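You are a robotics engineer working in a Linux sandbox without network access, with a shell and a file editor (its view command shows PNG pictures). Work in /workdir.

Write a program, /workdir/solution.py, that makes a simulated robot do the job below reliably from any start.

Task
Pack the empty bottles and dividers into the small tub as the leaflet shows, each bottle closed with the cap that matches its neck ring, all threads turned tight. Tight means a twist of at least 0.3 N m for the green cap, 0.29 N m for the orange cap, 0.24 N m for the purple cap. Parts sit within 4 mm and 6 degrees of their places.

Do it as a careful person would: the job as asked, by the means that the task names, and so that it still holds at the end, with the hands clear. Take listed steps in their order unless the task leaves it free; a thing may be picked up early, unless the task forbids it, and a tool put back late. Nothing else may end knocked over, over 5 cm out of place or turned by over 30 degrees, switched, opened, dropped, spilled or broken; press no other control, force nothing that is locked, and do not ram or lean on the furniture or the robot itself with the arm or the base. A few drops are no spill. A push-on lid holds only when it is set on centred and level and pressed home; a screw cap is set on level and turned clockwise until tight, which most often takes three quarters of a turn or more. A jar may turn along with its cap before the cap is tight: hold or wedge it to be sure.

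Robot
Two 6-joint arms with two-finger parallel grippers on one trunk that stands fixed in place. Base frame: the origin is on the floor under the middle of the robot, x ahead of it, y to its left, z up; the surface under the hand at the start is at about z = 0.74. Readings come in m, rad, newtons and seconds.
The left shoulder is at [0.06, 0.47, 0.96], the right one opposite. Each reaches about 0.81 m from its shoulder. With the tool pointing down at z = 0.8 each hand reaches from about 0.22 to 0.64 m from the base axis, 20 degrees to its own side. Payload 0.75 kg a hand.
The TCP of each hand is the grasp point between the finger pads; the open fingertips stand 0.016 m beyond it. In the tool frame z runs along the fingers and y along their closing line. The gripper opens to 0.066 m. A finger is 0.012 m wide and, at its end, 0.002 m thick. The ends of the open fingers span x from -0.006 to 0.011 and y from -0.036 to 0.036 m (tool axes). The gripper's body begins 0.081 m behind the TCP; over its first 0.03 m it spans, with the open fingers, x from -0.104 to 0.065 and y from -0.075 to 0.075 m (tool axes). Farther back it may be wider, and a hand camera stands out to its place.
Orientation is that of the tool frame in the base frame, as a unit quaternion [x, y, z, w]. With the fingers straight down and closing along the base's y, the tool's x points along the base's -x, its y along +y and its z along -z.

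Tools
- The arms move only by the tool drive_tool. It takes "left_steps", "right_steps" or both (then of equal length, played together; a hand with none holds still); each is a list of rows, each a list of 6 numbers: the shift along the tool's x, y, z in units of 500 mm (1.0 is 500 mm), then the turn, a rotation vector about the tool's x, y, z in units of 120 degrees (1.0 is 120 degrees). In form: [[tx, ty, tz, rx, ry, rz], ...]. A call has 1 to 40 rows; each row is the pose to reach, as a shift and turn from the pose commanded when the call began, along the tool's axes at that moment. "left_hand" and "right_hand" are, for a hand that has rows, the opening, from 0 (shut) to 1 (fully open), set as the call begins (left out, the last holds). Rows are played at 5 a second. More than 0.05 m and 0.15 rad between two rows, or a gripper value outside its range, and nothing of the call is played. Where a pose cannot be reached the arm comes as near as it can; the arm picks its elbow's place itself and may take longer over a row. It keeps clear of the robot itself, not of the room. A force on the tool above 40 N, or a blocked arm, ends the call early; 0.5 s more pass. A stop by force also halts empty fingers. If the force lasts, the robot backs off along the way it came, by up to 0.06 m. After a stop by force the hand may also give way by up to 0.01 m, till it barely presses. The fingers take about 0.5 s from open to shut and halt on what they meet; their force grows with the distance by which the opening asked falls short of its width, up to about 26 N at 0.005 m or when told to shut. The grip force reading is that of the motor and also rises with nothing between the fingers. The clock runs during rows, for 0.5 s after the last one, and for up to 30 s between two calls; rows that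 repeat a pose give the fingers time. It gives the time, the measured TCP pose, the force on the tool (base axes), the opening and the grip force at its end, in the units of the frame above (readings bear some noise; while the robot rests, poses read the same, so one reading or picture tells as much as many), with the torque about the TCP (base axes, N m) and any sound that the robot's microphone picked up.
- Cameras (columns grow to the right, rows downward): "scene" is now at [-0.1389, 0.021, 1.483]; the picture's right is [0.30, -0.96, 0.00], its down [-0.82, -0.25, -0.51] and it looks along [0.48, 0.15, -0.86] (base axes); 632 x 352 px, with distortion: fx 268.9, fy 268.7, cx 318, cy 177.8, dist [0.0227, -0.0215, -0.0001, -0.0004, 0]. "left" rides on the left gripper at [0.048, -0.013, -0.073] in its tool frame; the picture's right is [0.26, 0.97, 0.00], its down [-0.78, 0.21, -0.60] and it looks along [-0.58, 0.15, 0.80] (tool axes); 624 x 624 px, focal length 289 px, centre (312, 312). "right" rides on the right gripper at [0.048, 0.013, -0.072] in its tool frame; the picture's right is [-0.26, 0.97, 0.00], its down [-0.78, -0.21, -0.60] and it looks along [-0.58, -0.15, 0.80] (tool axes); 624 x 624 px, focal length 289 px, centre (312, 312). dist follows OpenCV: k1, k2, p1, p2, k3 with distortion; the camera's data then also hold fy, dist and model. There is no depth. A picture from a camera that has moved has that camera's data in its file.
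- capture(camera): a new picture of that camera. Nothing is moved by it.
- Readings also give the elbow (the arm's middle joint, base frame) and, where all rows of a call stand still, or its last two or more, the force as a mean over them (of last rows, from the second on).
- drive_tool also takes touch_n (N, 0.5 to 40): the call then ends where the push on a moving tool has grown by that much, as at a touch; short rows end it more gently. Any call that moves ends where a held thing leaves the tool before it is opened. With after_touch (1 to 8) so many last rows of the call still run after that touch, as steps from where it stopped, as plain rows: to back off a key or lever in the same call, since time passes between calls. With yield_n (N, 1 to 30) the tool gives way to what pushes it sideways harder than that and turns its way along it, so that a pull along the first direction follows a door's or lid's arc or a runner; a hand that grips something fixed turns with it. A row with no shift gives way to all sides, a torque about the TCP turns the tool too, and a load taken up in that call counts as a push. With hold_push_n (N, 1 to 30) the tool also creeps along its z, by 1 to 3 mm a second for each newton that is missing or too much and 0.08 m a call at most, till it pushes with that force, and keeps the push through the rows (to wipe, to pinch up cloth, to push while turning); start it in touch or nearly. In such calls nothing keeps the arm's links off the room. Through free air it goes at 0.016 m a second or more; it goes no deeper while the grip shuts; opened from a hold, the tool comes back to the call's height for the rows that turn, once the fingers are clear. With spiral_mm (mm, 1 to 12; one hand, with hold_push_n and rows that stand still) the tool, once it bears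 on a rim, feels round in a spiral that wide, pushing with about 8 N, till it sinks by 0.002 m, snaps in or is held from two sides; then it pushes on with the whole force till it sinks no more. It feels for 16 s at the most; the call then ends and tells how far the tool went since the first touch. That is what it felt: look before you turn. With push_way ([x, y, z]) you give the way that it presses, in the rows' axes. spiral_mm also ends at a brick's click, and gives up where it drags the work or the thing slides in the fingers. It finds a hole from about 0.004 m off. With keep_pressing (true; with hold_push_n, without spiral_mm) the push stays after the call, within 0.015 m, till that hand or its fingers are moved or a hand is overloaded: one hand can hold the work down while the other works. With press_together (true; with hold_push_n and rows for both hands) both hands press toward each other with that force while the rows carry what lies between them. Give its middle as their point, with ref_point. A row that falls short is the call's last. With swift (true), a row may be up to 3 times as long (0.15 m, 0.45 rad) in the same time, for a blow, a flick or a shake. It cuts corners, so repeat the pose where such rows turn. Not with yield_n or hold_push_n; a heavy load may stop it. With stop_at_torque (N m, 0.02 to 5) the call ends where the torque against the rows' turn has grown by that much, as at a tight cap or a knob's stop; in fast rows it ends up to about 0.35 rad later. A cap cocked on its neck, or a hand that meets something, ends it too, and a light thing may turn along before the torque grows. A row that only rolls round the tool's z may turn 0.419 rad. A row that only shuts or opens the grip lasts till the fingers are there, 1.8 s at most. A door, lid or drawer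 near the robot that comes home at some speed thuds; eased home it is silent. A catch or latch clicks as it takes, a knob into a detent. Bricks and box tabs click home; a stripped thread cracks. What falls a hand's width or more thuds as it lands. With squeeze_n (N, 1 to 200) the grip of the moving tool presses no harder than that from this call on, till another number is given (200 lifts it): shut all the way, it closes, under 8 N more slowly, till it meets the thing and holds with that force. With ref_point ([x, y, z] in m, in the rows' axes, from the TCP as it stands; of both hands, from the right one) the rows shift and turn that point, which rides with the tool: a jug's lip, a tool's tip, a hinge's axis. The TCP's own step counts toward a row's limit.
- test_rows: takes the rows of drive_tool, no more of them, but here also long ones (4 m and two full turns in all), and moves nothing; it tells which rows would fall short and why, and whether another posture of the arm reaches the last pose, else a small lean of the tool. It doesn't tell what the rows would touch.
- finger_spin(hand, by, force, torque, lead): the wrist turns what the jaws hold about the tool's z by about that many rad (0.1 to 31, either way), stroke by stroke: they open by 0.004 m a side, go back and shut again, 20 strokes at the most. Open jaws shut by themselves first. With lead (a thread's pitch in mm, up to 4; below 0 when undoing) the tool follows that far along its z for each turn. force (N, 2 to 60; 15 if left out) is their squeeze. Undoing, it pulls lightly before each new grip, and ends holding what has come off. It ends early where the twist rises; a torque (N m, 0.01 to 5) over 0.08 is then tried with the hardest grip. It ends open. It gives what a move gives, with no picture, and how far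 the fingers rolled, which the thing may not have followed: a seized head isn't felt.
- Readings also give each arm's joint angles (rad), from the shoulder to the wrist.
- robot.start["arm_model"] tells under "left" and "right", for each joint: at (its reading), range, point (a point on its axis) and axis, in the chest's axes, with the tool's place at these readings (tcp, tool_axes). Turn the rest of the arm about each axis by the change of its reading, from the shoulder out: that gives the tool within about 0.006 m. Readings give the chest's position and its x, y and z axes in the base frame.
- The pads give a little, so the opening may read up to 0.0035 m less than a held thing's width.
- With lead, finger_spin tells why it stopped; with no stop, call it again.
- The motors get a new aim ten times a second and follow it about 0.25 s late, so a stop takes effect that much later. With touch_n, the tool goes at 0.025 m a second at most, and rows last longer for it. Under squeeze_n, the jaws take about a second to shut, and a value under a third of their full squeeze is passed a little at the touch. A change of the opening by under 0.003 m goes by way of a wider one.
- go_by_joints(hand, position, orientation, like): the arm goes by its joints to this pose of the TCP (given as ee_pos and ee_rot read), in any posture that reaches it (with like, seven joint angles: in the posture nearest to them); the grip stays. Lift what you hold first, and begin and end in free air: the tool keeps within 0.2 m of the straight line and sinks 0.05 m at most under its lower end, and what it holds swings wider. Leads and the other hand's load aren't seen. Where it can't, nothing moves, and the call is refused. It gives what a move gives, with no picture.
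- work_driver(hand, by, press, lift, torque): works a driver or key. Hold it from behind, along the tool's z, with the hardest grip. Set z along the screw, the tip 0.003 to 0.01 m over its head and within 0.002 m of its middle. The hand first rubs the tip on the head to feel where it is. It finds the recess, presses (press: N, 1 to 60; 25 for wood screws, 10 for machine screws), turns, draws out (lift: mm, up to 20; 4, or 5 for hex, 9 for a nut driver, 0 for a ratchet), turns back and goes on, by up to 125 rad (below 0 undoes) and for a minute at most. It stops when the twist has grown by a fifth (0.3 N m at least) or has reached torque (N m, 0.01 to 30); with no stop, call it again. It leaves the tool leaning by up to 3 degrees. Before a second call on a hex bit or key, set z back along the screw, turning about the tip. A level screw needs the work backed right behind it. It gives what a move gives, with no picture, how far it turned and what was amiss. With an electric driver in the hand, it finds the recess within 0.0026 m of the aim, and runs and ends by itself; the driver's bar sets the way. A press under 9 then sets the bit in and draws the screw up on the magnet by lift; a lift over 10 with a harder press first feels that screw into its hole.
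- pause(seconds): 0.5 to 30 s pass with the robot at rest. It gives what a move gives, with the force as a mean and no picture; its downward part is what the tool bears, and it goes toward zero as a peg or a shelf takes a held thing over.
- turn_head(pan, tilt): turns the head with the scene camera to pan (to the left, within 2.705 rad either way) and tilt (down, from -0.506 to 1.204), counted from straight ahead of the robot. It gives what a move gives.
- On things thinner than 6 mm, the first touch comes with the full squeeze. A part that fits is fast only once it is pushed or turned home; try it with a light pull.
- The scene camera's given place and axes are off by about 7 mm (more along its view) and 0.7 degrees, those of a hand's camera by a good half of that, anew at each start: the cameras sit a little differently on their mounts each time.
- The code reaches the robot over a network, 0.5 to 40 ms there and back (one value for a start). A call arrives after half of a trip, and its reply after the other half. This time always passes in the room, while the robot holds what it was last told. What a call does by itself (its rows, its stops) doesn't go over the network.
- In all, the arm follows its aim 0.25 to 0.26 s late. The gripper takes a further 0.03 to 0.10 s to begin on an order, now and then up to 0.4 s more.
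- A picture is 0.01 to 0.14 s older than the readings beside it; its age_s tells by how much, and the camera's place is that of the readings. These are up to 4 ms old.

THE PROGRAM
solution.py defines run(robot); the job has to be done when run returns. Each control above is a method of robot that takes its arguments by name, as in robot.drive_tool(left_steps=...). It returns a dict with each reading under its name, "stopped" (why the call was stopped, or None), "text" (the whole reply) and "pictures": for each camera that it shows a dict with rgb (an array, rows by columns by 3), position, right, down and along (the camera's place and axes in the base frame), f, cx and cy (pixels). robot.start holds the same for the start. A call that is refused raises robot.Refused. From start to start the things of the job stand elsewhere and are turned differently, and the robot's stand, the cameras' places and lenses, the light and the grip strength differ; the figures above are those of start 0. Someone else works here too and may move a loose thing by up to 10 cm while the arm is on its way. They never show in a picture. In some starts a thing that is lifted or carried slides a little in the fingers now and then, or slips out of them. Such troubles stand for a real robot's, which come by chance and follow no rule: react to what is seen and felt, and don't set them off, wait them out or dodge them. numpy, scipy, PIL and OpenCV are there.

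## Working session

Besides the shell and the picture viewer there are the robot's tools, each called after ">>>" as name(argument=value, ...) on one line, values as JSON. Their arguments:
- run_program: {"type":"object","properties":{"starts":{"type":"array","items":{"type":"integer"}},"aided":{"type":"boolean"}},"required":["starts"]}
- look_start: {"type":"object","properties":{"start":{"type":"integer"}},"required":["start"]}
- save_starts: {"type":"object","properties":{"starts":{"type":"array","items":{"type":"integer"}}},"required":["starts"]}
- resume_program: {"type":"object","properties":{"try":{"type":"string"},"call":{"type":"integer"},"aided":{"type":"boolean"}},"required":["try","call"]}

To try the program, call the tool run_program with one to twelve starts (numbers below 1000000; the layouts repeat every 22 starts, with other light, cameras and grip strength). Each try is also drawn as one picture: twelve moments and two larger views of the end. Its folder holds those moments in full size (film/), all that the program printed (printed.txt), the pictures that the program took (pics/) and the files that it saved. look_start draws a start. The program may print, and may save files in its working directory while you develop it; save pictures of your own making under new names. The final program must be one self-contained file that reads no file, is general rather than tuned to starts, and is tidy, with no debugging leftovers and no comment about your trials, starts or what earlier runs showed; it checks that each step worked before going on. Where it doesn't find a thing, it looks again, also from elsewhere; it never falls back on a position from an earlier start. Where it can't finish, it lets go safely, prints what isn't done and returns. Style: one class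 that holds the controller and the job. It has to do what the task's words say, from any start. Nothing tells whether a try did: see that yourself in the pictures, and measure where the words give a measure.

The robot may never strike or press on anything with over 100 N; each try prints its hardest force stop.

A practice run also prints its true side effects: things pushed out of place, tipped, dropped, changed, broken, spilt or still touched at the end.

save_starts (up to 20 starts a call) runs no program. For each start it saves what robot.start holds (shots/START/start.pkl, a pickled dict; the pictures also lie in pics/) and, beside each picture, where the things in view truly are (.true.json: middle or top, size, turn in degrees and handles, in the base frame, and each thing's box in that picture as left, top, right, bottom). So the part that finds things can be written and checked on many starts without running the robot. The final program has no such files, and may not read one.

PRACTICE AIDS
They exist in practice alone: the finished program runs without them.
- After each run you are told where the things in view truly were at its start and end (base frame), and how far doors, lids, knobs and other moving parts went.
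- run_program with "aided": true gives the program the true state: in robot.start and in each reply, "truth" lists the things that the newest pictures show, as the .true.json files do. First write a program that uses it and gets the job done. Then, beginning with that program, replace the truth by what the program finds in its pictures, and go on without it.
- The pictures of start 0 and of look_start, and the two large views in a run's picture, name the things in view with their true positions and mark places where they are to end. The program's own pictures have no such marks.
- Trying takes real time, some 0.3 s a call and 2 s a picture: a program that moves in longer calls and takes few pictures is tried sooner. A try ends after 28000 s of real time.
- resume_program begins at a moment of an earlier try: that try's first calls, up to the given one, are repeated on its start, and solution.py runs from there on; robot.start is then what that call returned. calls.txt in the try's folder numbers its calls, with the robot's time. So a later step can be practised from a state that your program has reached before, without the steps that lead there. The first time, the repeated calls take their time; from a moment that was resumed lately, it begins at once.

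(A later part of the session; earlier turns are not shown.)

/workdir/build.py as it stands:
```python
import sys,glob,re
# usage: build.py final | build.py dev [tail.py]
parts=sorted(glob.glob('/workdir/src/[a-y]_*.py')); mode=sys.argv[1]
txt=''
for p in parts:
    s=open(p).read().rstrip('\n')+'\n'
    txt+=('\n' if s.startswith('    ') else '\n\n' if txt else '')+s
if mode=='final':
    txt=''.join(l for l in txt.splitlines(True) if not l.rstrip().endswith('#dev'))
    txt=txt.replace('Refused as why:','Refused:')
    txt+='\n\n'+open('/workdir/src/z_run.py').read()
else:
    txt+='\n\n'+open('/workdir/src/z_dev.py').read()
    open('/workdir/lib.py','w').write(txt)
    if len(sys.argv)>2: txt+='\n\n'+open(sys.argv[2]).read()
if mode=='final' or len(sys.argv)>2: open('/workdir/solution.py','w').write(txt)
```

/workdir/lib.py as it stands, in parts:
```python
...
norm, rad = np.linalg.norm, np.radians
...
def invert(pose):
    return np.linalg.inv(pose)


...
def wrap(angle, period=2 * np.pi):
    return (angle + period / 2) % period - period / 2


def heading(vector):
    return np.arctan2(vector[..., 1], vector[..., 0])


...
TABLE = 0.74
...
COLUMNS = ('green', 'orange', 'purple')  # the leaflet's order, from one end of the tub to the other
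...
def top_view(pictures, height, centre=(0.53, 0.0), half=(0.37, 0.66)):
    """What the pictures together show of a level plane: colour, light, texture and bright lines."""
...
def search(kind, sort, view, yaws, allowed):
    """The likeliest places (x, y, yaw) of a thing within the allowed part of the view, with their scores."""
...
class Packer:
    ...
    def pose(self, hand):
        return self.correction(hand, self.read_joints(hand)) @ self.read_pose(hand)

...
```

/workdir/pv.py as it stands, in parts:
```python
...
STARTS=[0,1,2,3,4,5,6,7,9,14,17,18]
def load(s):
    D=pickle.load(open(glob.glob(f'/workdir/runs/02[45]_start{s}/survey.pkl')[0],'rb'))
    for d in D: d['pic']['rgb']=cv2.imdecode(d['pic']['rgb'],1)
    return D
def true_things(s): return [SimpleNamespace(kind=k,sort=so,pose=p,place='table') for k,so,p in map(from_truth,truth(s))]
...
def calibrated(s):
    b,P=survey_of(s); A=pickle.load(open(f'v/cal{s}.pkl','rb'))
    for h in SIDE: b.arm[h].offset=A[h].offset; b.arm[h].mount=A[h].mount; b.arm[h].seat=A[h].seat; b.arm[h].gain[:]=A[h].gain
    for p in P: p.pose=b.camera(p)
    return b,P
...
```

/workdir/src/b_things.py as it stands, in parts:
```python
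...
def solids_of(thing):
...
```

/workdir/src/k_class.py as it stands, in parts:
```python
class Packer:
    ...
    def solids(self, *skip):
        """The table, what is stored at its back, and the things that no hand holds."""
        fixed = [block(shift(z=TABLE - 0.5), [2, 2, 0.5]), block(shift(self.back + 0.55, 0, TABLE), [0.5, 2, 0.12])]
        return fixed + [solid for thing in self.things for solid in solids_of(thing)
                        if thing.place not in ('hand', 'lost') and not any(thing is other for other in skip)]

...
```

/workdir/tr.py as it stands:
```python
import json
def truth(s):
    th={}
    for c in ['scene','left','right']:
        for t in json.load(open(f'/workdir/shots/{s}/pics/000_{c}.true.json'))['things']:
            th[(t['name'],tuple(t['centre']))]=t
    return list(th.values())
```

```bash
cd /workdir && cat src/z_dev.py; echo ------; cat t/x3.py; echo -----; cat t/x7.py; echo -----; cat t/x6.py; echo ----; cat g6.py; echo ---; cat pv.py
```

```text
import pickle, time, os, traceback
np.set_printoptions(precision=4,suppress=True,linewidth=220)
OFF={0:{'left':[0.1,-0.9,1.1,0.4,-1.4,-0.5],'right':[0.4,-0.1,0,-1,-0.1,3.4]},9:{'left':[0.5,0.2,-0.2,-1.3,0.2,-2.3],'right':[-0.4,0.6,-0.8,0.2,1.2,2.]}}
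COL={'lime':'green','peach':'orange','cherry':'purple'}
def from_truth(t):
    w=t['name'].split(); c=t['centre']; yaw=rad(t['yaw']); kind=w[-1]
    if kind=='tub': return kind,'small',flat(c[0],c[1],yaw,c[2]-0.045)
    if kind=='bottle': return kind,COL[w[1]],flat(c[0],c[1],yaw-np.pi/2,c[2]+(0.001 if t['tilt']>80 else 0))@turn(1,rad(t['tilt']-90))
    return kind,w[0],flat(c[0],c[1],yaw,c[2]+(0.0005 if kind=='cap' else 0))
class Dev(Packer):
    calls=0; quiet=False
    def __init__(self,robot):
        if not robot.start.get('pictures') or 'left' not in robot.start['pictures']:
            robot.start['pictures']=pickle.load(open('/workdir/shots/0/start.pkl','rb'))['pictures']
        super().__init__(robot)
    def note(self,*a):
        with open('out.txt','a') as f: print(f"[{self.calls} t={self.state.get('clock')}]",*[np.round(x,4) if isinstance(x,float) else x for x in a],file=f)
    def keep(self,picture): pass
    def trace(self,hand,tag=''):
        s=self.state; extra=[l for l in s['text'].split('\n') if not l.startswith(('left_','right_','chest','head','clock')) and 'joints allow' not in l and not l.startswith(('stops so far','stopped in'))]
        if s['stopped'] or extra: self.note('!!',hand,s['stopped'],*extra)
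        with open('trace.txt','a') as f: print(self.calls,s['clock'],hand[0],tag,self.pose(hand)[:3,3],(self.miss(hand)*1000).round(1),'F',s[hand+'_force'],'T',s[hand+'_ft_torque'],'w',self.width(hand),file=f)
    def truths(self,thing):
        T=[t for t in self.state.get('truth') or [] if from_truth(t)[:2]==(thing.kind,thing.sort)]
        p=(self.pose(h)@self.arm[h].hold if (h:=next((h for h in SIDE if self.arm[h].held is thing),None)) else thing.pose)[:3,3]
        return min(T,key=lambda t:norm(from_truth(t)[2][:3,3]-p),default=None)
    def tell(self,thing,tag=''):
        t=self.truths(thing)
        if t is None: return self.note('truth',tag,thing.kind,'unseen')
        tub=from_truth(self.truths(self.tub))[2]; loc=(invert(tub)@np.r_[t['centre'],1])[:3]*1000
        self.note('truth',tag,t['name'],t['centre'],'yaw',t['yaw'],'tilt',t['tilt'],'in tub',loc.round(1),'tub',place_of(tub)*[1,1,57.296])
    def truth_world(self,truth):
        self.things=[SimpleNamespace(kind=k,sort=s,pose=p,place='rack' if k=='divider' else 'table') for k,s,p in map(from_truth,truth)]
        self.tub=self.all('tub')[0]; D=self.all('divider')
        self.rack=SimpleNamespace(kind='rack',sort='wooden',place='table',pose=flat(*np.mean([d.pose[:2,3] for d in D],0),heading(D[0].pose[:3,0]),TABLE)); self.things.append(self.rack)
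    def checkpoint(self,name):
        d={k:v for k,v in self.__dict__.items() if k not in('robot','state')}
        pickle.dump(d,open(f'cp_{name}.pkl','wb')); self.note('checkpoint',name,'call',self.calls)
    def restore(self,path):
        st=self.state; self.__dict__.update(pickle.load(open(path,'rb'))); self.state=st
        P=pickle.load(open('/workdir/shots/0/start.pkl','rb'))
        for h in SIDE:
            T=shift(*P[h+'_ee_pos']); T[:3,:3]=Rotation.from_quat(P[h+'_ee_rot']).as_matrix(); self.arm[h].lens=invert(T)@camera_pose(P['pictures'][h])
class Truthful(Dev):
    def look_at(self,thing,hand):
        p=from_truth(self.truths(thing))[2]
        if thing.kind=='cap': p=shift(*p[:3,3]-thing.pose[:3,3])@thing.pose
        if thing.kind=='tub' and p[:3,0]@thing.pose[:3,0]<0: p=p@turn(2,np.pi)
        if thing.kind=='tub': self.set_tub(p)
        else: thing.pose=p
        return True
    def find_again(self,thing): self.look_at(thing,None); thing.place='table'
class Counting:
    def __init__(s,robot,owner): s.r=robot; s.o=owner; s.Refused=robot.Refused; s.start=robot.start
    def __getattr__(s,k):
        f=getattr(s.r,k)
        def g(**a):
            r=f(**a); s.o.calls+=1; return r
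        return g
def dev_run(robot,cls,main):
    b=cls(robot); b.robot=Counting(robot,b)
    try: main(b)
    except Exception: b.note(traceback.format_exc())
    b.note('cpu',time.process_time())
def which_start():
    return int(os.getcwd().rstrip('/').split('start')[-1].split('_')[0])
def aided_begin(b):
    s=which_start()
    for h in SIDE:
        b.arm[h].offset=rad(np.array(OFF[s][h])); b.forget_command(h); b.jump(h,b.joints(h)-[0,0.08,0,0,0,0])
    b.truth_world(b.state['truth']); b.edge={0:.245,9:.24}[s]; b.back=b.edge+0.48
def shot(b,cam,tag=''):
    r=b.robot.capture(camera=cam); p=r['pictures'][cam]
    if r.get('truth'): b.state=dict(b.state,truth=r['truth'])
    b.shots=getattr(b,'shots',0)+1
    pickle.dump(dict(cam=cam,tag=tag,pic=p,state={k:v for k,v in b.state.items() if k!='pictures'},hold={h:b.arm[h].hold if b.arm[h].held else None for h in SIDE}),open(f'shot{b.shots:03d}.pkl','wb'))
    b.note('shot',b.shots,cam,tag)
def true_hold(b,h):
    a=b.arm[h]; want=b.pose(h)@a.hold; t=b.truths(a.held); return t,(np.array(t['centre'])-want[:3,3])*1000
------
def local(b,T): return invert(b.tub.pose)@T
def watch(b,plan,point,toward=None):
    o=OTHER[plan.hand]
    others=b.arm_solids(plan.hand,plan.put.joints[0])+b.arm_solids(plan.hand,plan.put.joints[-2])
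    q=b.choose_view(o,point,0.26,rad(50),toward,others); b.note('view',q)
    if q is not None: b.travel(o,q,0.066)
def main(b):
    s=which_start(); b.restore(f'/workdir/runs/016_start{s}/cp_tub.pkl')
    for d,slot in zip(sorted(b.all('divider'),key=lambda d:-d.pose[0,3]),(0,1,-1)):
        plan=b.plan_divider(d,slot); h=plan.hand; L=local(b,plan.target); b.park(OTHER[h])
        b.take(d,plan,(0.001,0.006)); b.bring_over(plan); watch(b,plan,plan.target[:3,3]+0.04*Z)
        b.look_at(b.tub,h); goal=b.tub.pose@L@invert(b.arm[h].hold); focus=(b.arm[h].hold@[0,0,-0.048,1])[:3]
        b.glide(h,shift(z=0.104)@goal); e=b.settle(h,0.0008,focus,6); b.tell(d); shot(b,h,'divider hover'); shot(b,OTHER[h],'divider hover')
        for z in (0.076,0.055,0.03,0.001):
            r=b.lower(h,goal,[z],focus); b.tell(d)
            if z==0.076: b.settle(h,0.0008,focus,3)
            if z==0.055: shot(b,OTHER[h],'divider in')
        b.let_go(h,0.016,'tub'); b.tell(d); d.pose=b.tub.pose@L; shot(b,h,'divider done')
    b.checkpoint('dividers')
    offs=iter([(0,0),(0,0),(4,0),(0,4),(-6,0),(0,-6)])
    for c in COLUMNS:
        for t in sorted(b.all('bottle',sort=c),key=lambda t:b.owner(t)!=b.holder):
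            h=b.owner(t); b.park(OTHER[h]); plan=b.plan_bottle(t,h)
            if plan is None: b.put_aside(t,h,[]); plan=b.plan_bottle(t,h)
            L=local(b,plan.target)
            b.take(t,plan,(0.017,0.027)); b.tell(t); shot(b,h,'bottle lifted'); b.bring_over(plan); watch(b,plan,plan.target[:3,3])
            b.look_at(b.tub,h); off=np.r_[next(offs),0]/1000; goal=shift(*b.tub.pose[:3,:3]@off)@b.tub.pose@L@invert(b.arm[h].hold); focus=(b.arm[h].hold@[-0.094,0,0,1])[:3]
            b.glide(h,shift(z=0.11)@goal); e=b.settle(h,0.0015,focus,3); b.note('=== bottle',h,off,local(b,plan.target)[:3,3],true_hold(b,h)[1]); b.tell(t); shot(b,h,'bottle hover'); shot(b,OTHER[h],'bottle hover')
            for z in (0.08,0.05,0.001):
                r=b.lower(h,goal,[z],focus); b.tell(t)
            b.let_go(h,0.046,'tub'); b.tell(t); t.pose=b.tub.pose@L
    for h in SIDE: shot(b,h,'bottles done')
    b.checkpoint('bottles')
def run(robot): dev_run(robot,Truthful,main)
-----
def main(b):
    s=which_start(); b.restore(f'/workdir/runs/017_start{s}/cp_bottles.pkl'); h,o=b.capper,b.holder
    b.look_at(b.tub,h)
    for t in b.all('bottle'): b.look_at(t,h)
    b.all('cap',sort='purple',place='table').sort(key=lambda t:0)
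    for c in COLUMNS:
        bot=min(b.all('bottle',sort=c),key=lambda t:norm(t.pose[:3,3]-SHOULDER[o]))
        if c=='purple':
            cap=max(b.all('cap',sort=c),key=lambda t:-t.pose[1,3]); cap.place='held back'
        plan=b.take_cap(bot); cap=b.arm[h].held
        b.hold_neck(bot); b.bring_over(plan); b.look_at(bot,h); shot(b,h,'cap high'); shot(b,o,'cap high')
        t,e=true_hold(b,h); b.set_held(h,cap,invert(b.pose(h))@shift(*e/1000)@b.pose(h)@b.arm[h].hold); b.note('hold err',e)
        goal=shift(*b.mouth(bot)-plan.target[:3,3])@plan.target@invert(b.arm[h].hold)
        b.glide(h,shift(z=0.014)@goal); b.note(b.settle(h,0.0008)); b.tell(cap); b.tell(bot)
        b.glide(h,shift(z=-0.003)@goal,step=0.006,rest=(1,)); b.note(b.miss(h,goal)*1000); b.tell(cap)
        b.screw(bot,cap); b.tell(cap); b.tell(bot); b.note(b.tighten(TIGHT[c]*1.25)); b.tell(cap); b.tell(bot)
        b.let_go(h,0.042,'tub'); shot(b,o,'tight'); b.grip(o,0.046); b.glide(o,b.pose(o)@shift(z=-0.055)); b.tell(cap); b.tell(bot)
    b.checkpoint('three')
def run(robot): dev_run(robot,Truthful,main)
-----
def rep(b,tag):
    h=b.capper; t=b.truths(b.tub); T=from_truth(t)[2]; B=[x for x in b.state['truth'] if 'bottle' in x['name']]
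    b.note(tag,'q6',round(np.degrees(b.joints(h)[5])),'tcp',b.pose(h)[:3,3],'Tz',b.state[h+'_ft_torque'][2],'tub',t['centre'],t['yaw'],t['tilt'],[((invert(T)@np.r_[x['centre'],1])[:2]*1000).round().tolist()+[x['tilt']] for x in B])
def main(b):
    s=which_start(); b.restore(f'/workdir/runs/017_start{s}/cp_bottles.pkl'); h,o=b.capper,b.holder
    b.look_at(b.tub,h); b.park(o)
    for t in b.all('bottle'): b.look_at(t,h)
    for sign in (1,-1):
        b.look_at(b.tub,h)
        P=b.tub.pose@shift(z=0.176)@tool(np.array([1,-1])*np.pi/2-sign*0.0)
        Q=inverse(h,P)[0][0]; k=np.argmin(Q[:,5]*sign*-SIDE[h]); b.note(np.degrees(Q[:,5]))
        b.travel(h,inverse(h,shift(z=0.06)@P[k])[0][0],0.05); b.glide(h,P[k]); rep(b,'down')
        for i in range(5):
            ok=b.roll(h,sign*rad(45),step=0.1); rep(b,'turn')
            if not ok: break
        shot(b,'scene'); b.roll(h,-sign*rad(20)); b.glide(h,shift(z=0.07)@b.pose(h)); rep(b,'up')
    for d in ([0.05,0.0,0],[0,-0.05,0]):
        b.look_at(b.tub,h)
        for t in b.all('bottle'): b.look_at(t,h)
        bot=min(b.all('bottle',sort='orange'),key=lambda t:-t.pose[:3,3]@d)
        P=shift(*b.mouth(bot)+0.002*Z)@tool(heading(np.array(d))+np.array([1,-1])*np.pi/2); Q=inverse(h,P)[0][0]; k=np.argmin(abs(Q[:,5]))
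        b.travel(h,inverse(h,shift(z=0.05)@P[k])[0][0],0.044); b.glide(h,P[k]); b.note(b.grip(h,0)); rep(b,'pin')
        for i in (0.5,1): b.glide(h,shift(*np.array(d)*i)@P[k],step=0.008); rep(b,'drag')
        b.grip(h,0.044); b.glide(h,shift(z=0.06)@b.pose(h)); rep(b,'up')
def run(robot): dev_run(robot,Truthful,main)
----
from pv import *
from multiprocessing import Pool
def one(s):
    t0=time.time(); b,P=survey_of(s); b.log=[]; b.note=lambda *a:b.log.append(a); b.survey(P); T=true_things(s); out=f'== {s} t {time.time()-t0:.0f} edge {b.edge:.3f} leaflet {place_of(b.leaflet.pose)*[1,1,57.3]}'
    A,B,o=[],[],''
    for t in b.things[2:]:
        if t.place=='lost': out+=f' LOST {t.kind} {t.sort}'; continue
        u=min((u for u in T if (u.kind,u.sort)==(t.kind,t.sort)),key=lambda u:norm(u.pose[:3,3]-t.pose[:3,3])); A.append(t); B.append(u)
    a,c=np.array([t.pose[:2,3] for t in A]),np.array([t.pose[:2,3] for t in B]); m=np.median(a-c,0); z=lambda v:v[:,0]+1j*v[:,1]
    rot=np.angle((z(a-a.mean(0))*z(c-c.mean(0)).conj()).sum()); e=(z(a-a.mean(0))-z(c-c.mean(0))*np.exp(1j*rot))*1000
    out+=f' gauge {(m*1000).round(1)} {np.degrees(rot):.2f}\n  '
    for t,u,d in zip(A,B,e):
        out+=f' {t.kind[0]}{t.sort[0]} {abs(d):.1f}'*int(abs(d)>1.7)
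    out+='\n   '+' '.join(f'{a[1][0]}{a[2][0]}{a[4]:.2f}:{a[5]:.2f}' for a in b.log)
    pickle.dump((b.arm,b.things,[p.pose for p in P]),open(f'v/sv{s}.pkl','wb')); pickle.dump(b.arm,open(f'v/cal{s}.pkl','wb'))
    if len(sys.argv)>2: sheet([draw(P[i],b.last_sights) for i in eval(sys.argv[2])],3)
    return out
cv2.setNumThreads(1)
with Pool(2) as p: print('\n'.join(p.map(one,eval(sys.argv[1]))))
---
# offline helpers for the perception
import pickle,glob,sys,json
from lib import *
from tr import truth
STARTS=[0,1,2,3,4,5,6,7,9,14,17,18]
def load(s):
    D=pickle.load(open(glob.glob(f'/workdir/runs/02[45]_start{s}/survey.pkl')[0],'rb'))
    for d in D: d['pic']['rgb']=cv2.imdecode(d['pic']['rgb'],1)
    return D
def true_things(s): return [SimpleNamespace(kind=k,sort=so,pose=p,place='table') for k,so,p in map(from_truth,truth(s))]
def sheet(I,cols,out='v/a.png',z=1):
    I=list(I)
    while len(I)%cols: I.append(I[0]*0)
    im=np.vstack([np.hstack(I[i:i+cols]) for i in range(0,len(I),cols)])
    cv2.imwrite(out,cv2.resize(im,None,fx=z,fy=z,interpolation=cv2.INTER_AREA)[...,::-1])
class Replay:
    Refused=Exception
    def __init__(r,s): r.start=pickle.load(open(f'/workdir/shots/{s}/start.pkl','rb'))
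    def capture(r,camera): return dict(pictures={camera:r.pic})
class Quiet(Dev):
    def note(self,*a):
        if self.verbose: print(*a)
    verbose=False
def survey_of(s):
    b=Quiet(Replay(s)); P=[]
    for d in load(s)[1:]:
        b.state=d['state']; b.robot.pic=d['pic']; P.append(b.snap(d['cam']))
    return b,P
def calibrated(s):
    b,P=survey_of(s); A=pickle.load(open(f'v/cal{s}.pkl','rb'))
    for h in SIDE: b.arm[h].offset=A[h].offset; b.arm[h].mount=A[h].mount; b.arm[h].seat=A[h].seat; b.arm[h].gain[:]=A[h].gain
    for p in P: p.pose=b.camera(p)
    return b,P
def draw(p,sights,z=1,box=None):
    im=cv2.convertScaleAbs(p.rgb,alpha=1.4); x0,y0,w=box or (0,0,624)
    im=cv2.resize(im[y0:y0+w,x0:x0+w],None,fx=z,fy=z,interpolation=cv2.INTER_CUBIC)
    for x in sights:
        if x.picture is p:
            for u,m in zip(project(p,carry(x.thing.pose,x.points)),x.match): cv2.circle(im,(((u-[x0,y0]+0.5)*z-0.5)*8).astype(int),8,(255,255,0) if m else (255,0,0),-1,cv2.LINE_AA,3)
    return im
```

```bash
cd /workdir && python3 - <<'E'
import re
p='src/k_class.py'; s=open(p).read()
s=s.replace("""        return fixed + [solid for thing in self.things for solid in solids_of(thing)
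                        if thing.place not in ('hand', 'lost') and not any(thing is other for other in skip)]""","""        things = [thing for thing in self.things if thing.place not in ('hand', 'lost') and thing not in skip]
        return fixed + [solid for thing in things for solid in solids_of(thing)]""")
open(p,'w').write(s)
p='src/b_things.py'; s=open(p).read()
print(s.count('SimpleNamespace'))
E
grep -n "make(" src/*.py | head -20
```

```text
1
src/b_things.py:18:def make(kind, sort, place, pose=None):
src/n_seeing.py:71:        fingers = make('fingers', hand, 'hand', blend.pose @ invert(arm.lens))
src/n_seeing.py:88:                cap = make('cap', colour, 'table', shift(*near))
src/n_seeing.py:177:        self.leaflet, self.back = make('leaflet', '', 'table', resting('leaflet', foot[0][0])), foot[0][0][0]
src/n_seeing.py:178:        self.rack = make('rack', '', 'table', resting('rack', racks[0][0]))
src/n_seeing.py:179:        dividers = [make('divider', sort, 'rack', self.rack.pose @ shift(0, k * RACK_PITCH, RACK_FLOOR + DIVIDER_HEIGHT / 2))
src/n_seeing.py:181:        self.tub = make('tub', 'small', 'lost')
src/n_seeing.py:183:            make(kind, colour, 'lost') for kind in ('bottle', 'cap') for colour in COLUMNS * 2]
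```

```bash
cd /workdir && python3 - <<'E'
p='src/k_class.py'; s=open(p).read()
s=s.replace("""        things = [thing for thing in self.things if thing.place not in ('hand', 'lost') and thing not in skip]
""","""        things = [thing for thing in self.things if thing.place not in ('hand', 'lost') and id(thing) not in map(id, skip)]
""")
open(p,'w').write(s)
E
python3 build.py dev && time OMP_NUM_THREADS=1 python3 g6.py STARTS
```

```text
== 0 t 28 edge 0.262 leaflet [ 0.691   0.153  -8.0006] gauge [ 3.3 -2.3] -0.36
  
   ts0.67:0.98 bg0.48:0.53 bg0.48:0.26 bo0.53:0.72 bo0.53:0.32 bp0.54:0.62 bp0.54:0.30 bg0.46:0.65 bg0.46:0.31 bo0.52:0.60 bo0.52:0.26 bp0.43:0.46 bp0.43:0.28 bp0.27:0.09 bp0.27:0.12 bp0.26:0.04 bp0.26:0.10 cg0.94:0.98 co0.94:0.98 cp0.99:0.98 cg0.91:0.98 co0.89:0.98 cp0.97:0.98
== 1 t 22 edge 0.310 leaflet [0.793  0.078  2.0001] gauge [ 2.5 -4.7] -0.16
   bo 1.9 bp 1.7
   ts0.62:0.90 bg0.46:0.56 bg0.46:0.28 bo0.54:0.69 bo0.54:0.27 bp0.52:0.56 bp0.52:0.28 bg0.46:0.57 bg0.46:0.26 bo0.52:0.72 bo0.52:0.28 bp0.47:0.56 bp0.47:0.29 cg0.92:0.98 co0.98:0.98 cp0.98:0.97 cg0.91:0.90 co0.93:0.98 cp0.97:0.98
== 2 t 27 edge 0.259 leaflet [ 0.748  -0.006  -2.0001] gauge [2.3 0.2] 0.23
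  
   ts0.53:0.85 bg0.46:0.61 bg0.46:0.33 bo0.55:0.68 bo0.55:0.32 bp0.55:0.57 bp0.55:0.29 bg0.44:0.49 bg0.44:0.32 bg0.27:0.09 bg0.27:0.20 bg0.24:0.13 bg0.24:0.13 bo0.49:0.78 bo0.49:0.33 bp0.44:0.63 bp0.44:0.29 cg0.96:0.98 co0.96:0.98 cp0.98:0.96 cg0.93:0.98 co0.91:0.98 cp0.97:0.96
== 3 t 23 edge 0.259 leaflet [ 0.748  -0.045  -4.0003] gauge [-0.  -3.1] -0.92
  
   ts0.59:0.90 bg0.48:0.54 bg0.48:0.27 bo0.59:0.59 bo0.59:0.26 bp0.54:0.51 bp0.54:0.24 bg0.43:0.55 bg0.43:0.29 bo0.57:0.65 bo0.57:0.28 bp0.54:0.56 bp0.54:0.27 cg0.95:0.98 co0.95:0.98 cp0.98:0.94 cg0.93:0.98 co0.92:0.98 cp0.94:0.98
== 4 t 25 edge 0.256 leaflet [ 0.73 -0.21  0.  ] gauge [-2.4  0.7] -0.27
  
   ts0.72:0.99 bg0.48:0.64 bg0.48:0.27 bo0.62:0.72 bo0.62:0.27 bp0.56:0.60 bp0.56:0.30 bg0.42:0.64 bg0.42:0.30 bo0.55:0.72 bo0.55:0.33 bp0.51:0.56 bp0.51:0.30 cg0.96:0.98 co0.98:0.97 cp0.97:0.98 cg0.95:0.98 co0.96:0.98 cp0.97:0.97
== 5 t 18 edge 0.307 leaflet [ 0.739   0.024  10.0007] LOST bottle orange LOST bottle orange gauge [-1.4 -1.5] 0.25
  
   ts0.68:0.99 bg0.48:0.56 bg0.48:0.26 bo0.53:0.34 bo0.53:0.31 bo0.52:0.28 bo0.52:0.25 bo0.52:0.32 bo0.52:0.26 bp0.55:0.63 bp0.55:0.31 bg0.43:0.34 bg0.43:0.66 bo0.53:0.36 bo0.53:0.30 bo0.52:0.28 bo0.52:0.24 bo0.52:0.31 bo0.52:0.26 bp0.40:0.46 bp0.40:0.27 bp0.27:0.10 bp0.27:0.29 bp0.25:0.05 bp0.25:0.18 cg0.94:0.97 co0.96:0.98 cp0.97:0.98 cg0.91:0.96 co0.92:0.98 cp0.96:0.98
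== 6 t 23 edge 0.256 leaflet [ 0.754  -0.096   2.0001] gauge [-6.4 -1.1] -0.40
  
   ts0.43:0.85 bg0.48:0.58 bg0.48:0.29 bo0.59:0.76 bo0.59:0.29 bp0.58:0.61 bp0.58:0.28 bg0.44:0.62 bg0.44:0.32 bo0.51:0.80 bo0.51:0.33 bp0.55:0.62 bp0.55:0.34 cg0.96:0.97 co0.95:0.98 cp0.97:0.96 cg0.90:0.98 co0.93:0.97 cp0.96:0.98
== 7 t 18 edge 0.265 leaflet [ 0.721  -0.027   4.0003] LOST bottle orange gauge [ 4.5 -0. ] 0.13
   bg 2.4
   ts0.39:0.94 bg0.45:0.42 bg0.45:0.25 bg0.39:0.57 bg0.39:0.26 bo0.51:0.65 bo0.51:0.28 bp0.47:0.58 bp0.47:0.29 bg0.45:0.41 bg0.45:0.25 bg0.25:0.13 bg0.25:0.26 bg0.23:0.07 bg0.23:0.10 bo0.51:0.34 bo0.51:0.24 bo0.31:0.07 bo0.31:0.08 bo0.28:0.09 bo0.28:0.11 bp0.38:0.51 bp0.38:0.27 cg0.94:0.96 co0.95:0.97 cp0.97:0.98 cg0.89:0.97 co0.94:0.96 cp0.97:0.95
== 9 t 18 edge 0.256 leaflet [ 0.733   0.093  -2.0001] gauge [-0.4 -1.8] -0.22
   bp 1.8 bo 2.0
   ts0.62:0.96 bg0.49:0.55 bg0.49:0.28 bo0.56:0.68 bo0.56:0.31 bp0.52:0.55 bp0.52:0.28 bg0.45:0.61 bg0.45:0.29 bo0.52:0.54 bo0.52:0.27 bp0.47:0.58 bp0.47:0.30 cg0.97:0.88 co0.94:0.98 cp0.97:0.98 cg0.91:0.98 co0.90:0.98 cp0.95:0.95
== 14 t 34 edge 0.319 leaflet [ 0.799  -0.153   8.0006] LOST bottle orange gauge [8.9 2.8] 0.38
   bp 1.9
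   ts0.62:0.95 bg0.43:0.59 bg0.43:0.27 bo0.55:0.59 bo0.55:0.29 bp0.56:0.50 bp0.56:0.29 bg0.42:0.65 bg0.42:0.27 bo0.53:0.34 bo0.53:0.30 bo0.32:0.05 bo0.32:0.05 bo0.26:0.12 bo0.26:0.10 bp0.50:0.58 bp0.50:0.29 cg0.94:0.98 co0.97:0.98 cp0.99:0.98 cg0.93:0.98 co0.96:0.98 cp0.99:0.97
== 17 t 18 edge 0.256 leaflet [0.73  0.183 0.   ] gauge [ 1.1 -1.7] -0.33
  
   ts0.55:0.87 bg0.49:0.56 bg0.49:0.28 bo0.53:0.71 bo0.53:0.30 bp0.59:0.52 bp0.59:0.28 bg0.48:0.66 bg0.48:0.33 bo0.52:0.66 bo0.52:0.28 bp0.49:0.61 bp0.49:0.30 cg0.95:0.98 co0.96:0.98 cp0.99:0.98 cg0.93:0.98 co0.92:0.98 cp0.95:0.98
== 18 t 31 edge 0.307 leaflet [  0.763    0.072  -10.0007] LOST bottle orange gauge [0.3 5.3] 0.51
  
   ts0.58:0.84 bg0.49:0.66 bg0.49:0.32 bo0.58:0.31 bo0.58:0.32 bo0.52:0.72 bo0.52:0.31 bp0.60:0.65 bp0.60:0.32 bg0.47:0.59 bg0.47:0.31 bo0.58:0.30 bo0.58:0.32 bo0.36:0.16 bo0.36:0.36 bo0.27:0.00 bo0.27:0.00 bp0.48:0.61 bp0.48:0.29 cg0.97:0.98 co0.98:0.97 cp0.98:0.98 cg0.94:0.98 co0.92:0.98 cp0.96:0.98
real	2m24.260s
user	4m19.665s
sys	0m0.796s
```

```bash
cd /workdir && cat > g7.py <<'E'
from pv import *
from multiprocessing import Pool
def one(s):
    b,P=calibrated(s); T=true_things(s); arm,things,_=pickle.load(open(f'v/sv{s}.pkl','rb'))
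    mid=top_view(P,TABLE+0.03); out=f'== {s}'
    caps=[t for t in things if t.kind=='cap']; g=np.median([min((t.pose[:2,3]-u.pose[:2,3] for u in T if u.kind=='cap'),key=norm) for t in caps],0)
    for c in COLUMNS:
        for pl,sc in search('bottle',c,mid,rad(np.arange(0,360,6)),mid.seen)[:2]:
            u=min((u for u in T if (u.kind,u.sort)==('bottle',c)),key=lambda u:norm(u.pose[:2,3]-pl[:2])); e=(invert(u.pose)@np.r_[pl[:2]-g,0.767,1])[:2]*1000
            out+=f' {c[0]} {e.round()} {np.degrees(wrap(pl[2]-heading(u.pose[:3,0]))):.0f}'
    return out
cv2.setNumThreads(1)
with Pool(2) as p: print('\n'.join(p.map(one,STARTS)))
E
OMP_NUM_THREADS=1 python3 g7.py
```

```text
== 0 g [-0. -6.] 1 g [ 1. -9.] -5 o [-5.  7.] 0 o [-1.  5.] 2 p [8. 3.] 0 p [  1. -11.] 0
== 1 g [ 4. -3.] 1 g [-0. -5.] -11 o [-3. -1.] 2 o [-7. -5.] -1 p [4. 4.] 1 p [ 4. -9.] 1
== 2 g [ -2. -10.] -4 g [-2. -9.] -6 o [-13.  -9.] -5 o [-10.  -9.] -7 p [4. 6.] 0 p [23.  7.] 170
== 3 g [-4. -7.] 0 g [  4. -11.] 0 o [-4. -0.] -1 o [-30.   3.] 173 p [-1. -6.] 1 p [ 5. -9.] -2
== 4 g [ 2. -7.] 1 g [ 6. -8.] 2 o [-4.  3.] -0 o [-12.   2.] -2 p [3. 6.] 0 p [2. 4.] -5
== 5 g [ 6. -5.] -6 g [-14.  -8.] -175 o [-14. -10.] -7 o [-14.  -5.] -9 p [3. 4.] -2 p [  2. -11.] -1
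== 6 g [ 2. -8.] -4 g [  5. -11.] -3 o [-3.  2.] 1 o [-14.  -3.] -7 p [ 2. -0.] -2 p [6. 5.] -1
== 7 g [  6. -15.] -9 g [-1. -9.] 0 o [-10.  -5.] -2 o [-37.  -4.] 178 p [3. 6.] -4 p [ 3. -9.] -3
== 9 g [ 2. -2.] 0 g [  1. -10.] -1 o [-9. -2.] -2 o [-33.  -1.] -176 p [4. 6.] -1 p [ 1. -9.] -7
== 14 g [-1. -8.] -2 g [ 7. -6.] -3 o [-10.  -3.] 1 o [-37.  -1.] -179 p [5. 7.] 0 p [8. 7.] -2
== 17 g [-2. -6.] -2 g [ 3. -6.] -1 o [-5. -2.] -3 o [-32.  -6.] -177 p [ 4. -0.] 0 p [  2. -10.] -4
== 18 g [ 0. -4.] 2 g [ 8. -3.] 3 o [-24. -12.] -9 o [-14.  -9.] -4 p [1. 0.] 1 p [7. 7.] -2
```

```bash
cd /workdir && sed -i 's/TABLE+0.03)/TABLE+0.042)/' g7.py && OMP_NUM_THREADS=1 python3 g7.py
```

```text
== 0 g [-3. -3.] 1 g [ 4. -3.] 1 o [-5. -2.] 0 o [-1. -1.] 2 p [2. 3.] 0 p [-2.  1.] 0
== 1 g [-2. -2.] 1 g [-0. -5.] 1 o [-4. -2.] -1 o [-3.  2.] 2 p [1. 2.] -5 p [ 1. -3.] 1
== 2 g [ 1. -1.] 2 g [1. 0.] 0 o [-5. -5.] -5 o [-4. -3.] -1 p [1. 3.] 0 p [-1.  0.] 2
== 3 g [-7. -4.] 0 g [ 1. -8.] 0 o [-1. -0.] -1 o [-25.   0.] 179 p [-4. -6.] 1 p [ 2. -3.] -2
== 4 g [-4. -5.] -5 g [-1. -5.] 2 o [-0.  0.] -0 o [-6.  1.] -2 p [0. 3.] 0 p [-2.  1.] -5
== 5 g [ 3. -2.] 0 g [-5. -2.] -1 o [-8. -2.] -3 o [-32.  -3.] -177 p [-0.  1.] -2 p [3. 1.] -1
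== 6 g [-1. -5.] -4 g [ 2. -4.] -3 o [-0. -1.] 1 o [-8.  2.] -1 p [3. 2.] -1 p [-1. -3.] -2
== 7 g [ 1. -8.] -9 g [-4. -3.] 0 o [-4. -2.] -2 o [-8. -6.] -5 p [-0.  7.] -4 p [3. 0.] -3
== 9 g [-1. -2.] 0 g [ 1. -4.] -1 o [-3. -3.] -2 o [-27.  -2.] -176 p [ 1. -0.] -1 p [ 2. -3.] -1
== 14 g [ 1. -3.] -3 g [-4.  1.] -2 o [-31.  -1.] -179 o [-35.  -5.] -178 p [-1.  7.] 0 p [5. 4.] -2
== 17 g [-2. -3.] -2 g [-0. -3.] -1 o [-2.  5.] -3 o [-6.  3.] 0 p [1. 0.] 0 p [-0. -4.] -4
== 18 g [-3. -1.] 2 g [ 2. -1.] 3 o [-9. -7.] -3 o [-5.  0.] 2 p [-2.  0.] 1 p [3. 1.] -2
```

```bash
cd /workdir && cat plan_test.py; echo ----; cat t/p3.py; echo; echo ----
```

```text
import sys; from lib import *
from tr import truth
import lay
class Refused(Exception): pass
class Fake:
    """kinematic stand-in: rows are reached exactly"""
    Refused=Refused
    def __init__(s,start):
        r=pickle.load(open(f'/workdir/shots/{start}/start.pkl','rb')); s.start={k:v for k,v in r.items() if k!='pictures'}; s.start['text']=''; s.st=dict(s.start); s.cmd={}
        s.q={h:np.delete(r[h+'_joint angles'],2) for h in SIDE}; s.cmd={h:forward(h,s.q[h]) for h in SIDE}; s.owner=None
    def put(s,h):
        a=s.owner.arm[h]; q=a.aim if np.abs(a.aim-s.q[h]).max()<9 else s.q[h]; T=forward(h,q); s.q[h]=q
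        s.st=dict(s.st); s.st[h+'_joint angles']=list(np.insert(q,2,0)); s.st[h+'_ee_pos']=list(T[:3,3]); s.st[h+'_ee_rot']=list(Rotation.from_matrix(T[:3,:3]).as_quat()); return s.st
    def go_by_joints(s,hand,**k): s.st['clock']+=2; return s.put(hand)
    def drive_tool(s,**k):
        h='left' if 'left_steps' in k else 'right'; s.st['clock']+=0.5+0.2*len(k[h+'_steps'])
        if h+'_hand' in k: s.st[h+'_gripper_width']=max(k[h+'_hand']*0.066,s.owner.expect if k[h+'_hand']==0 else 0)
        return s.put(h)
class Offline(Dev):
    expect=0.002
    def look_at(self,thing,hand): return True
    def trace(self,*a): pass
    def tell(self,*a): pass
    def checkpoint(self,*a): pass
    def note(self,*a):
        if a[0] not in('lower','take','pinch'): self.log.append(' '.join(str(np.round(x,3) if isinstance(x,(float,np.ndarray)) else x) for x in a))
    def take(self,thing,plan,width):
        self.expect=np.mean(width); r=super().take(thing,plan,width); self.expect=0.002; return r
EDGE={0:.245,3:.27,4:.25,6:.25,8:.255,12:.24,14:.31,15:.21,17:.255,18:.305,19:.235,21:.22}
def make(s,cls=None):
    f=Fake(s); b=(cls or Offline)(f); f.owner=b; b.robot=Counting(f,b); b.log=[]; b.truth_world(truth(s))
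    b.edge=EDGE.get(s,b.all('divider',sort='long')[0].pose[0,3]-0.14); b.back=b.edge+0.48
    return b
def picture(b,tag):
    im=np.full((395,624,3),255,np.uint8); px=lay.px
    cv2.line(im,px((b.edge,1)),px((b.edge,-1)),(0,0,0)); cv2.line(im,px((b.back,1)),px((b.back,-1)),(0,0,0))
    for t in b.things:
        col={'green':(0,160,0),'orange':(0,120,255),'purple':(160,0,160)}.get(t.sort,(255,0,0))
        if t.kind=='tub': cv2.polylines(im,[np.array([px(p) for p in carry(t.pose,np.array([[1,1,0],[1,-1,0],[-1,-1,0],[-1,1,0]])*[*TUB_HALF,0])])],True,(0,0,0))
        else:
            for x,y,z,r in placed_balls(t,t.pose): cv2.circle(im,px((x,y)),int(r*416),col)
    cv2.putText(im,tag,(5,20),0,0.6,(0,0,0)); return im[60:360]
if __name__=='__main__':
    I=[]
    for s in eval(sys.argv[1]):
        b=make(s); t00=time.time(); err=''
        try: exec(sys.argv[2])
        except RuntimeError as e: err=str(e)
        print(s,b.capper,b.station,'calls',b.calls,'t',round(b.state['clock']),'cpu',round(time.time()-t00),err)
        if len(sys.argv)>3: print('   '+'\n   '.join(b.log))
        I.append(picture(b,f'{s} {err}'))
    while len(I)%3: I.append(I[0]*0)
    cv2.imwrite('v/a.png',np.vstack([np.hstack(I[i:i+3]) for i in range(0,len(I),3)]))
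----
b.choose_sides(); b.bring_tub(True)
out=''
for d,slot in zip(sorted(b.all('divider'),key=lambda d:-d.pose[0,3]),(0,1,-1)):
    d.pose=b.divider_targets(slot)[0]; d.place='tub'
for c in COLUMNS:
    for t in b.all('bottle',sort=c):
        h=b.owner(t); p=b.plan_bottle(t,h); out+=f' | {c[0]}{h[0]}'
        if p is None:
            out+=' turn'; b.put_aside(t,h,[]); p=b.plan_bottle(t,h)
        if p is None: out+=' NONE'; t.place='hand'; continue
        out+=f' {p.pick.cost:.1f} {p.put.cost:.1f}'
        t.pose=p.target; t.place='tub'
print(out)

----
```

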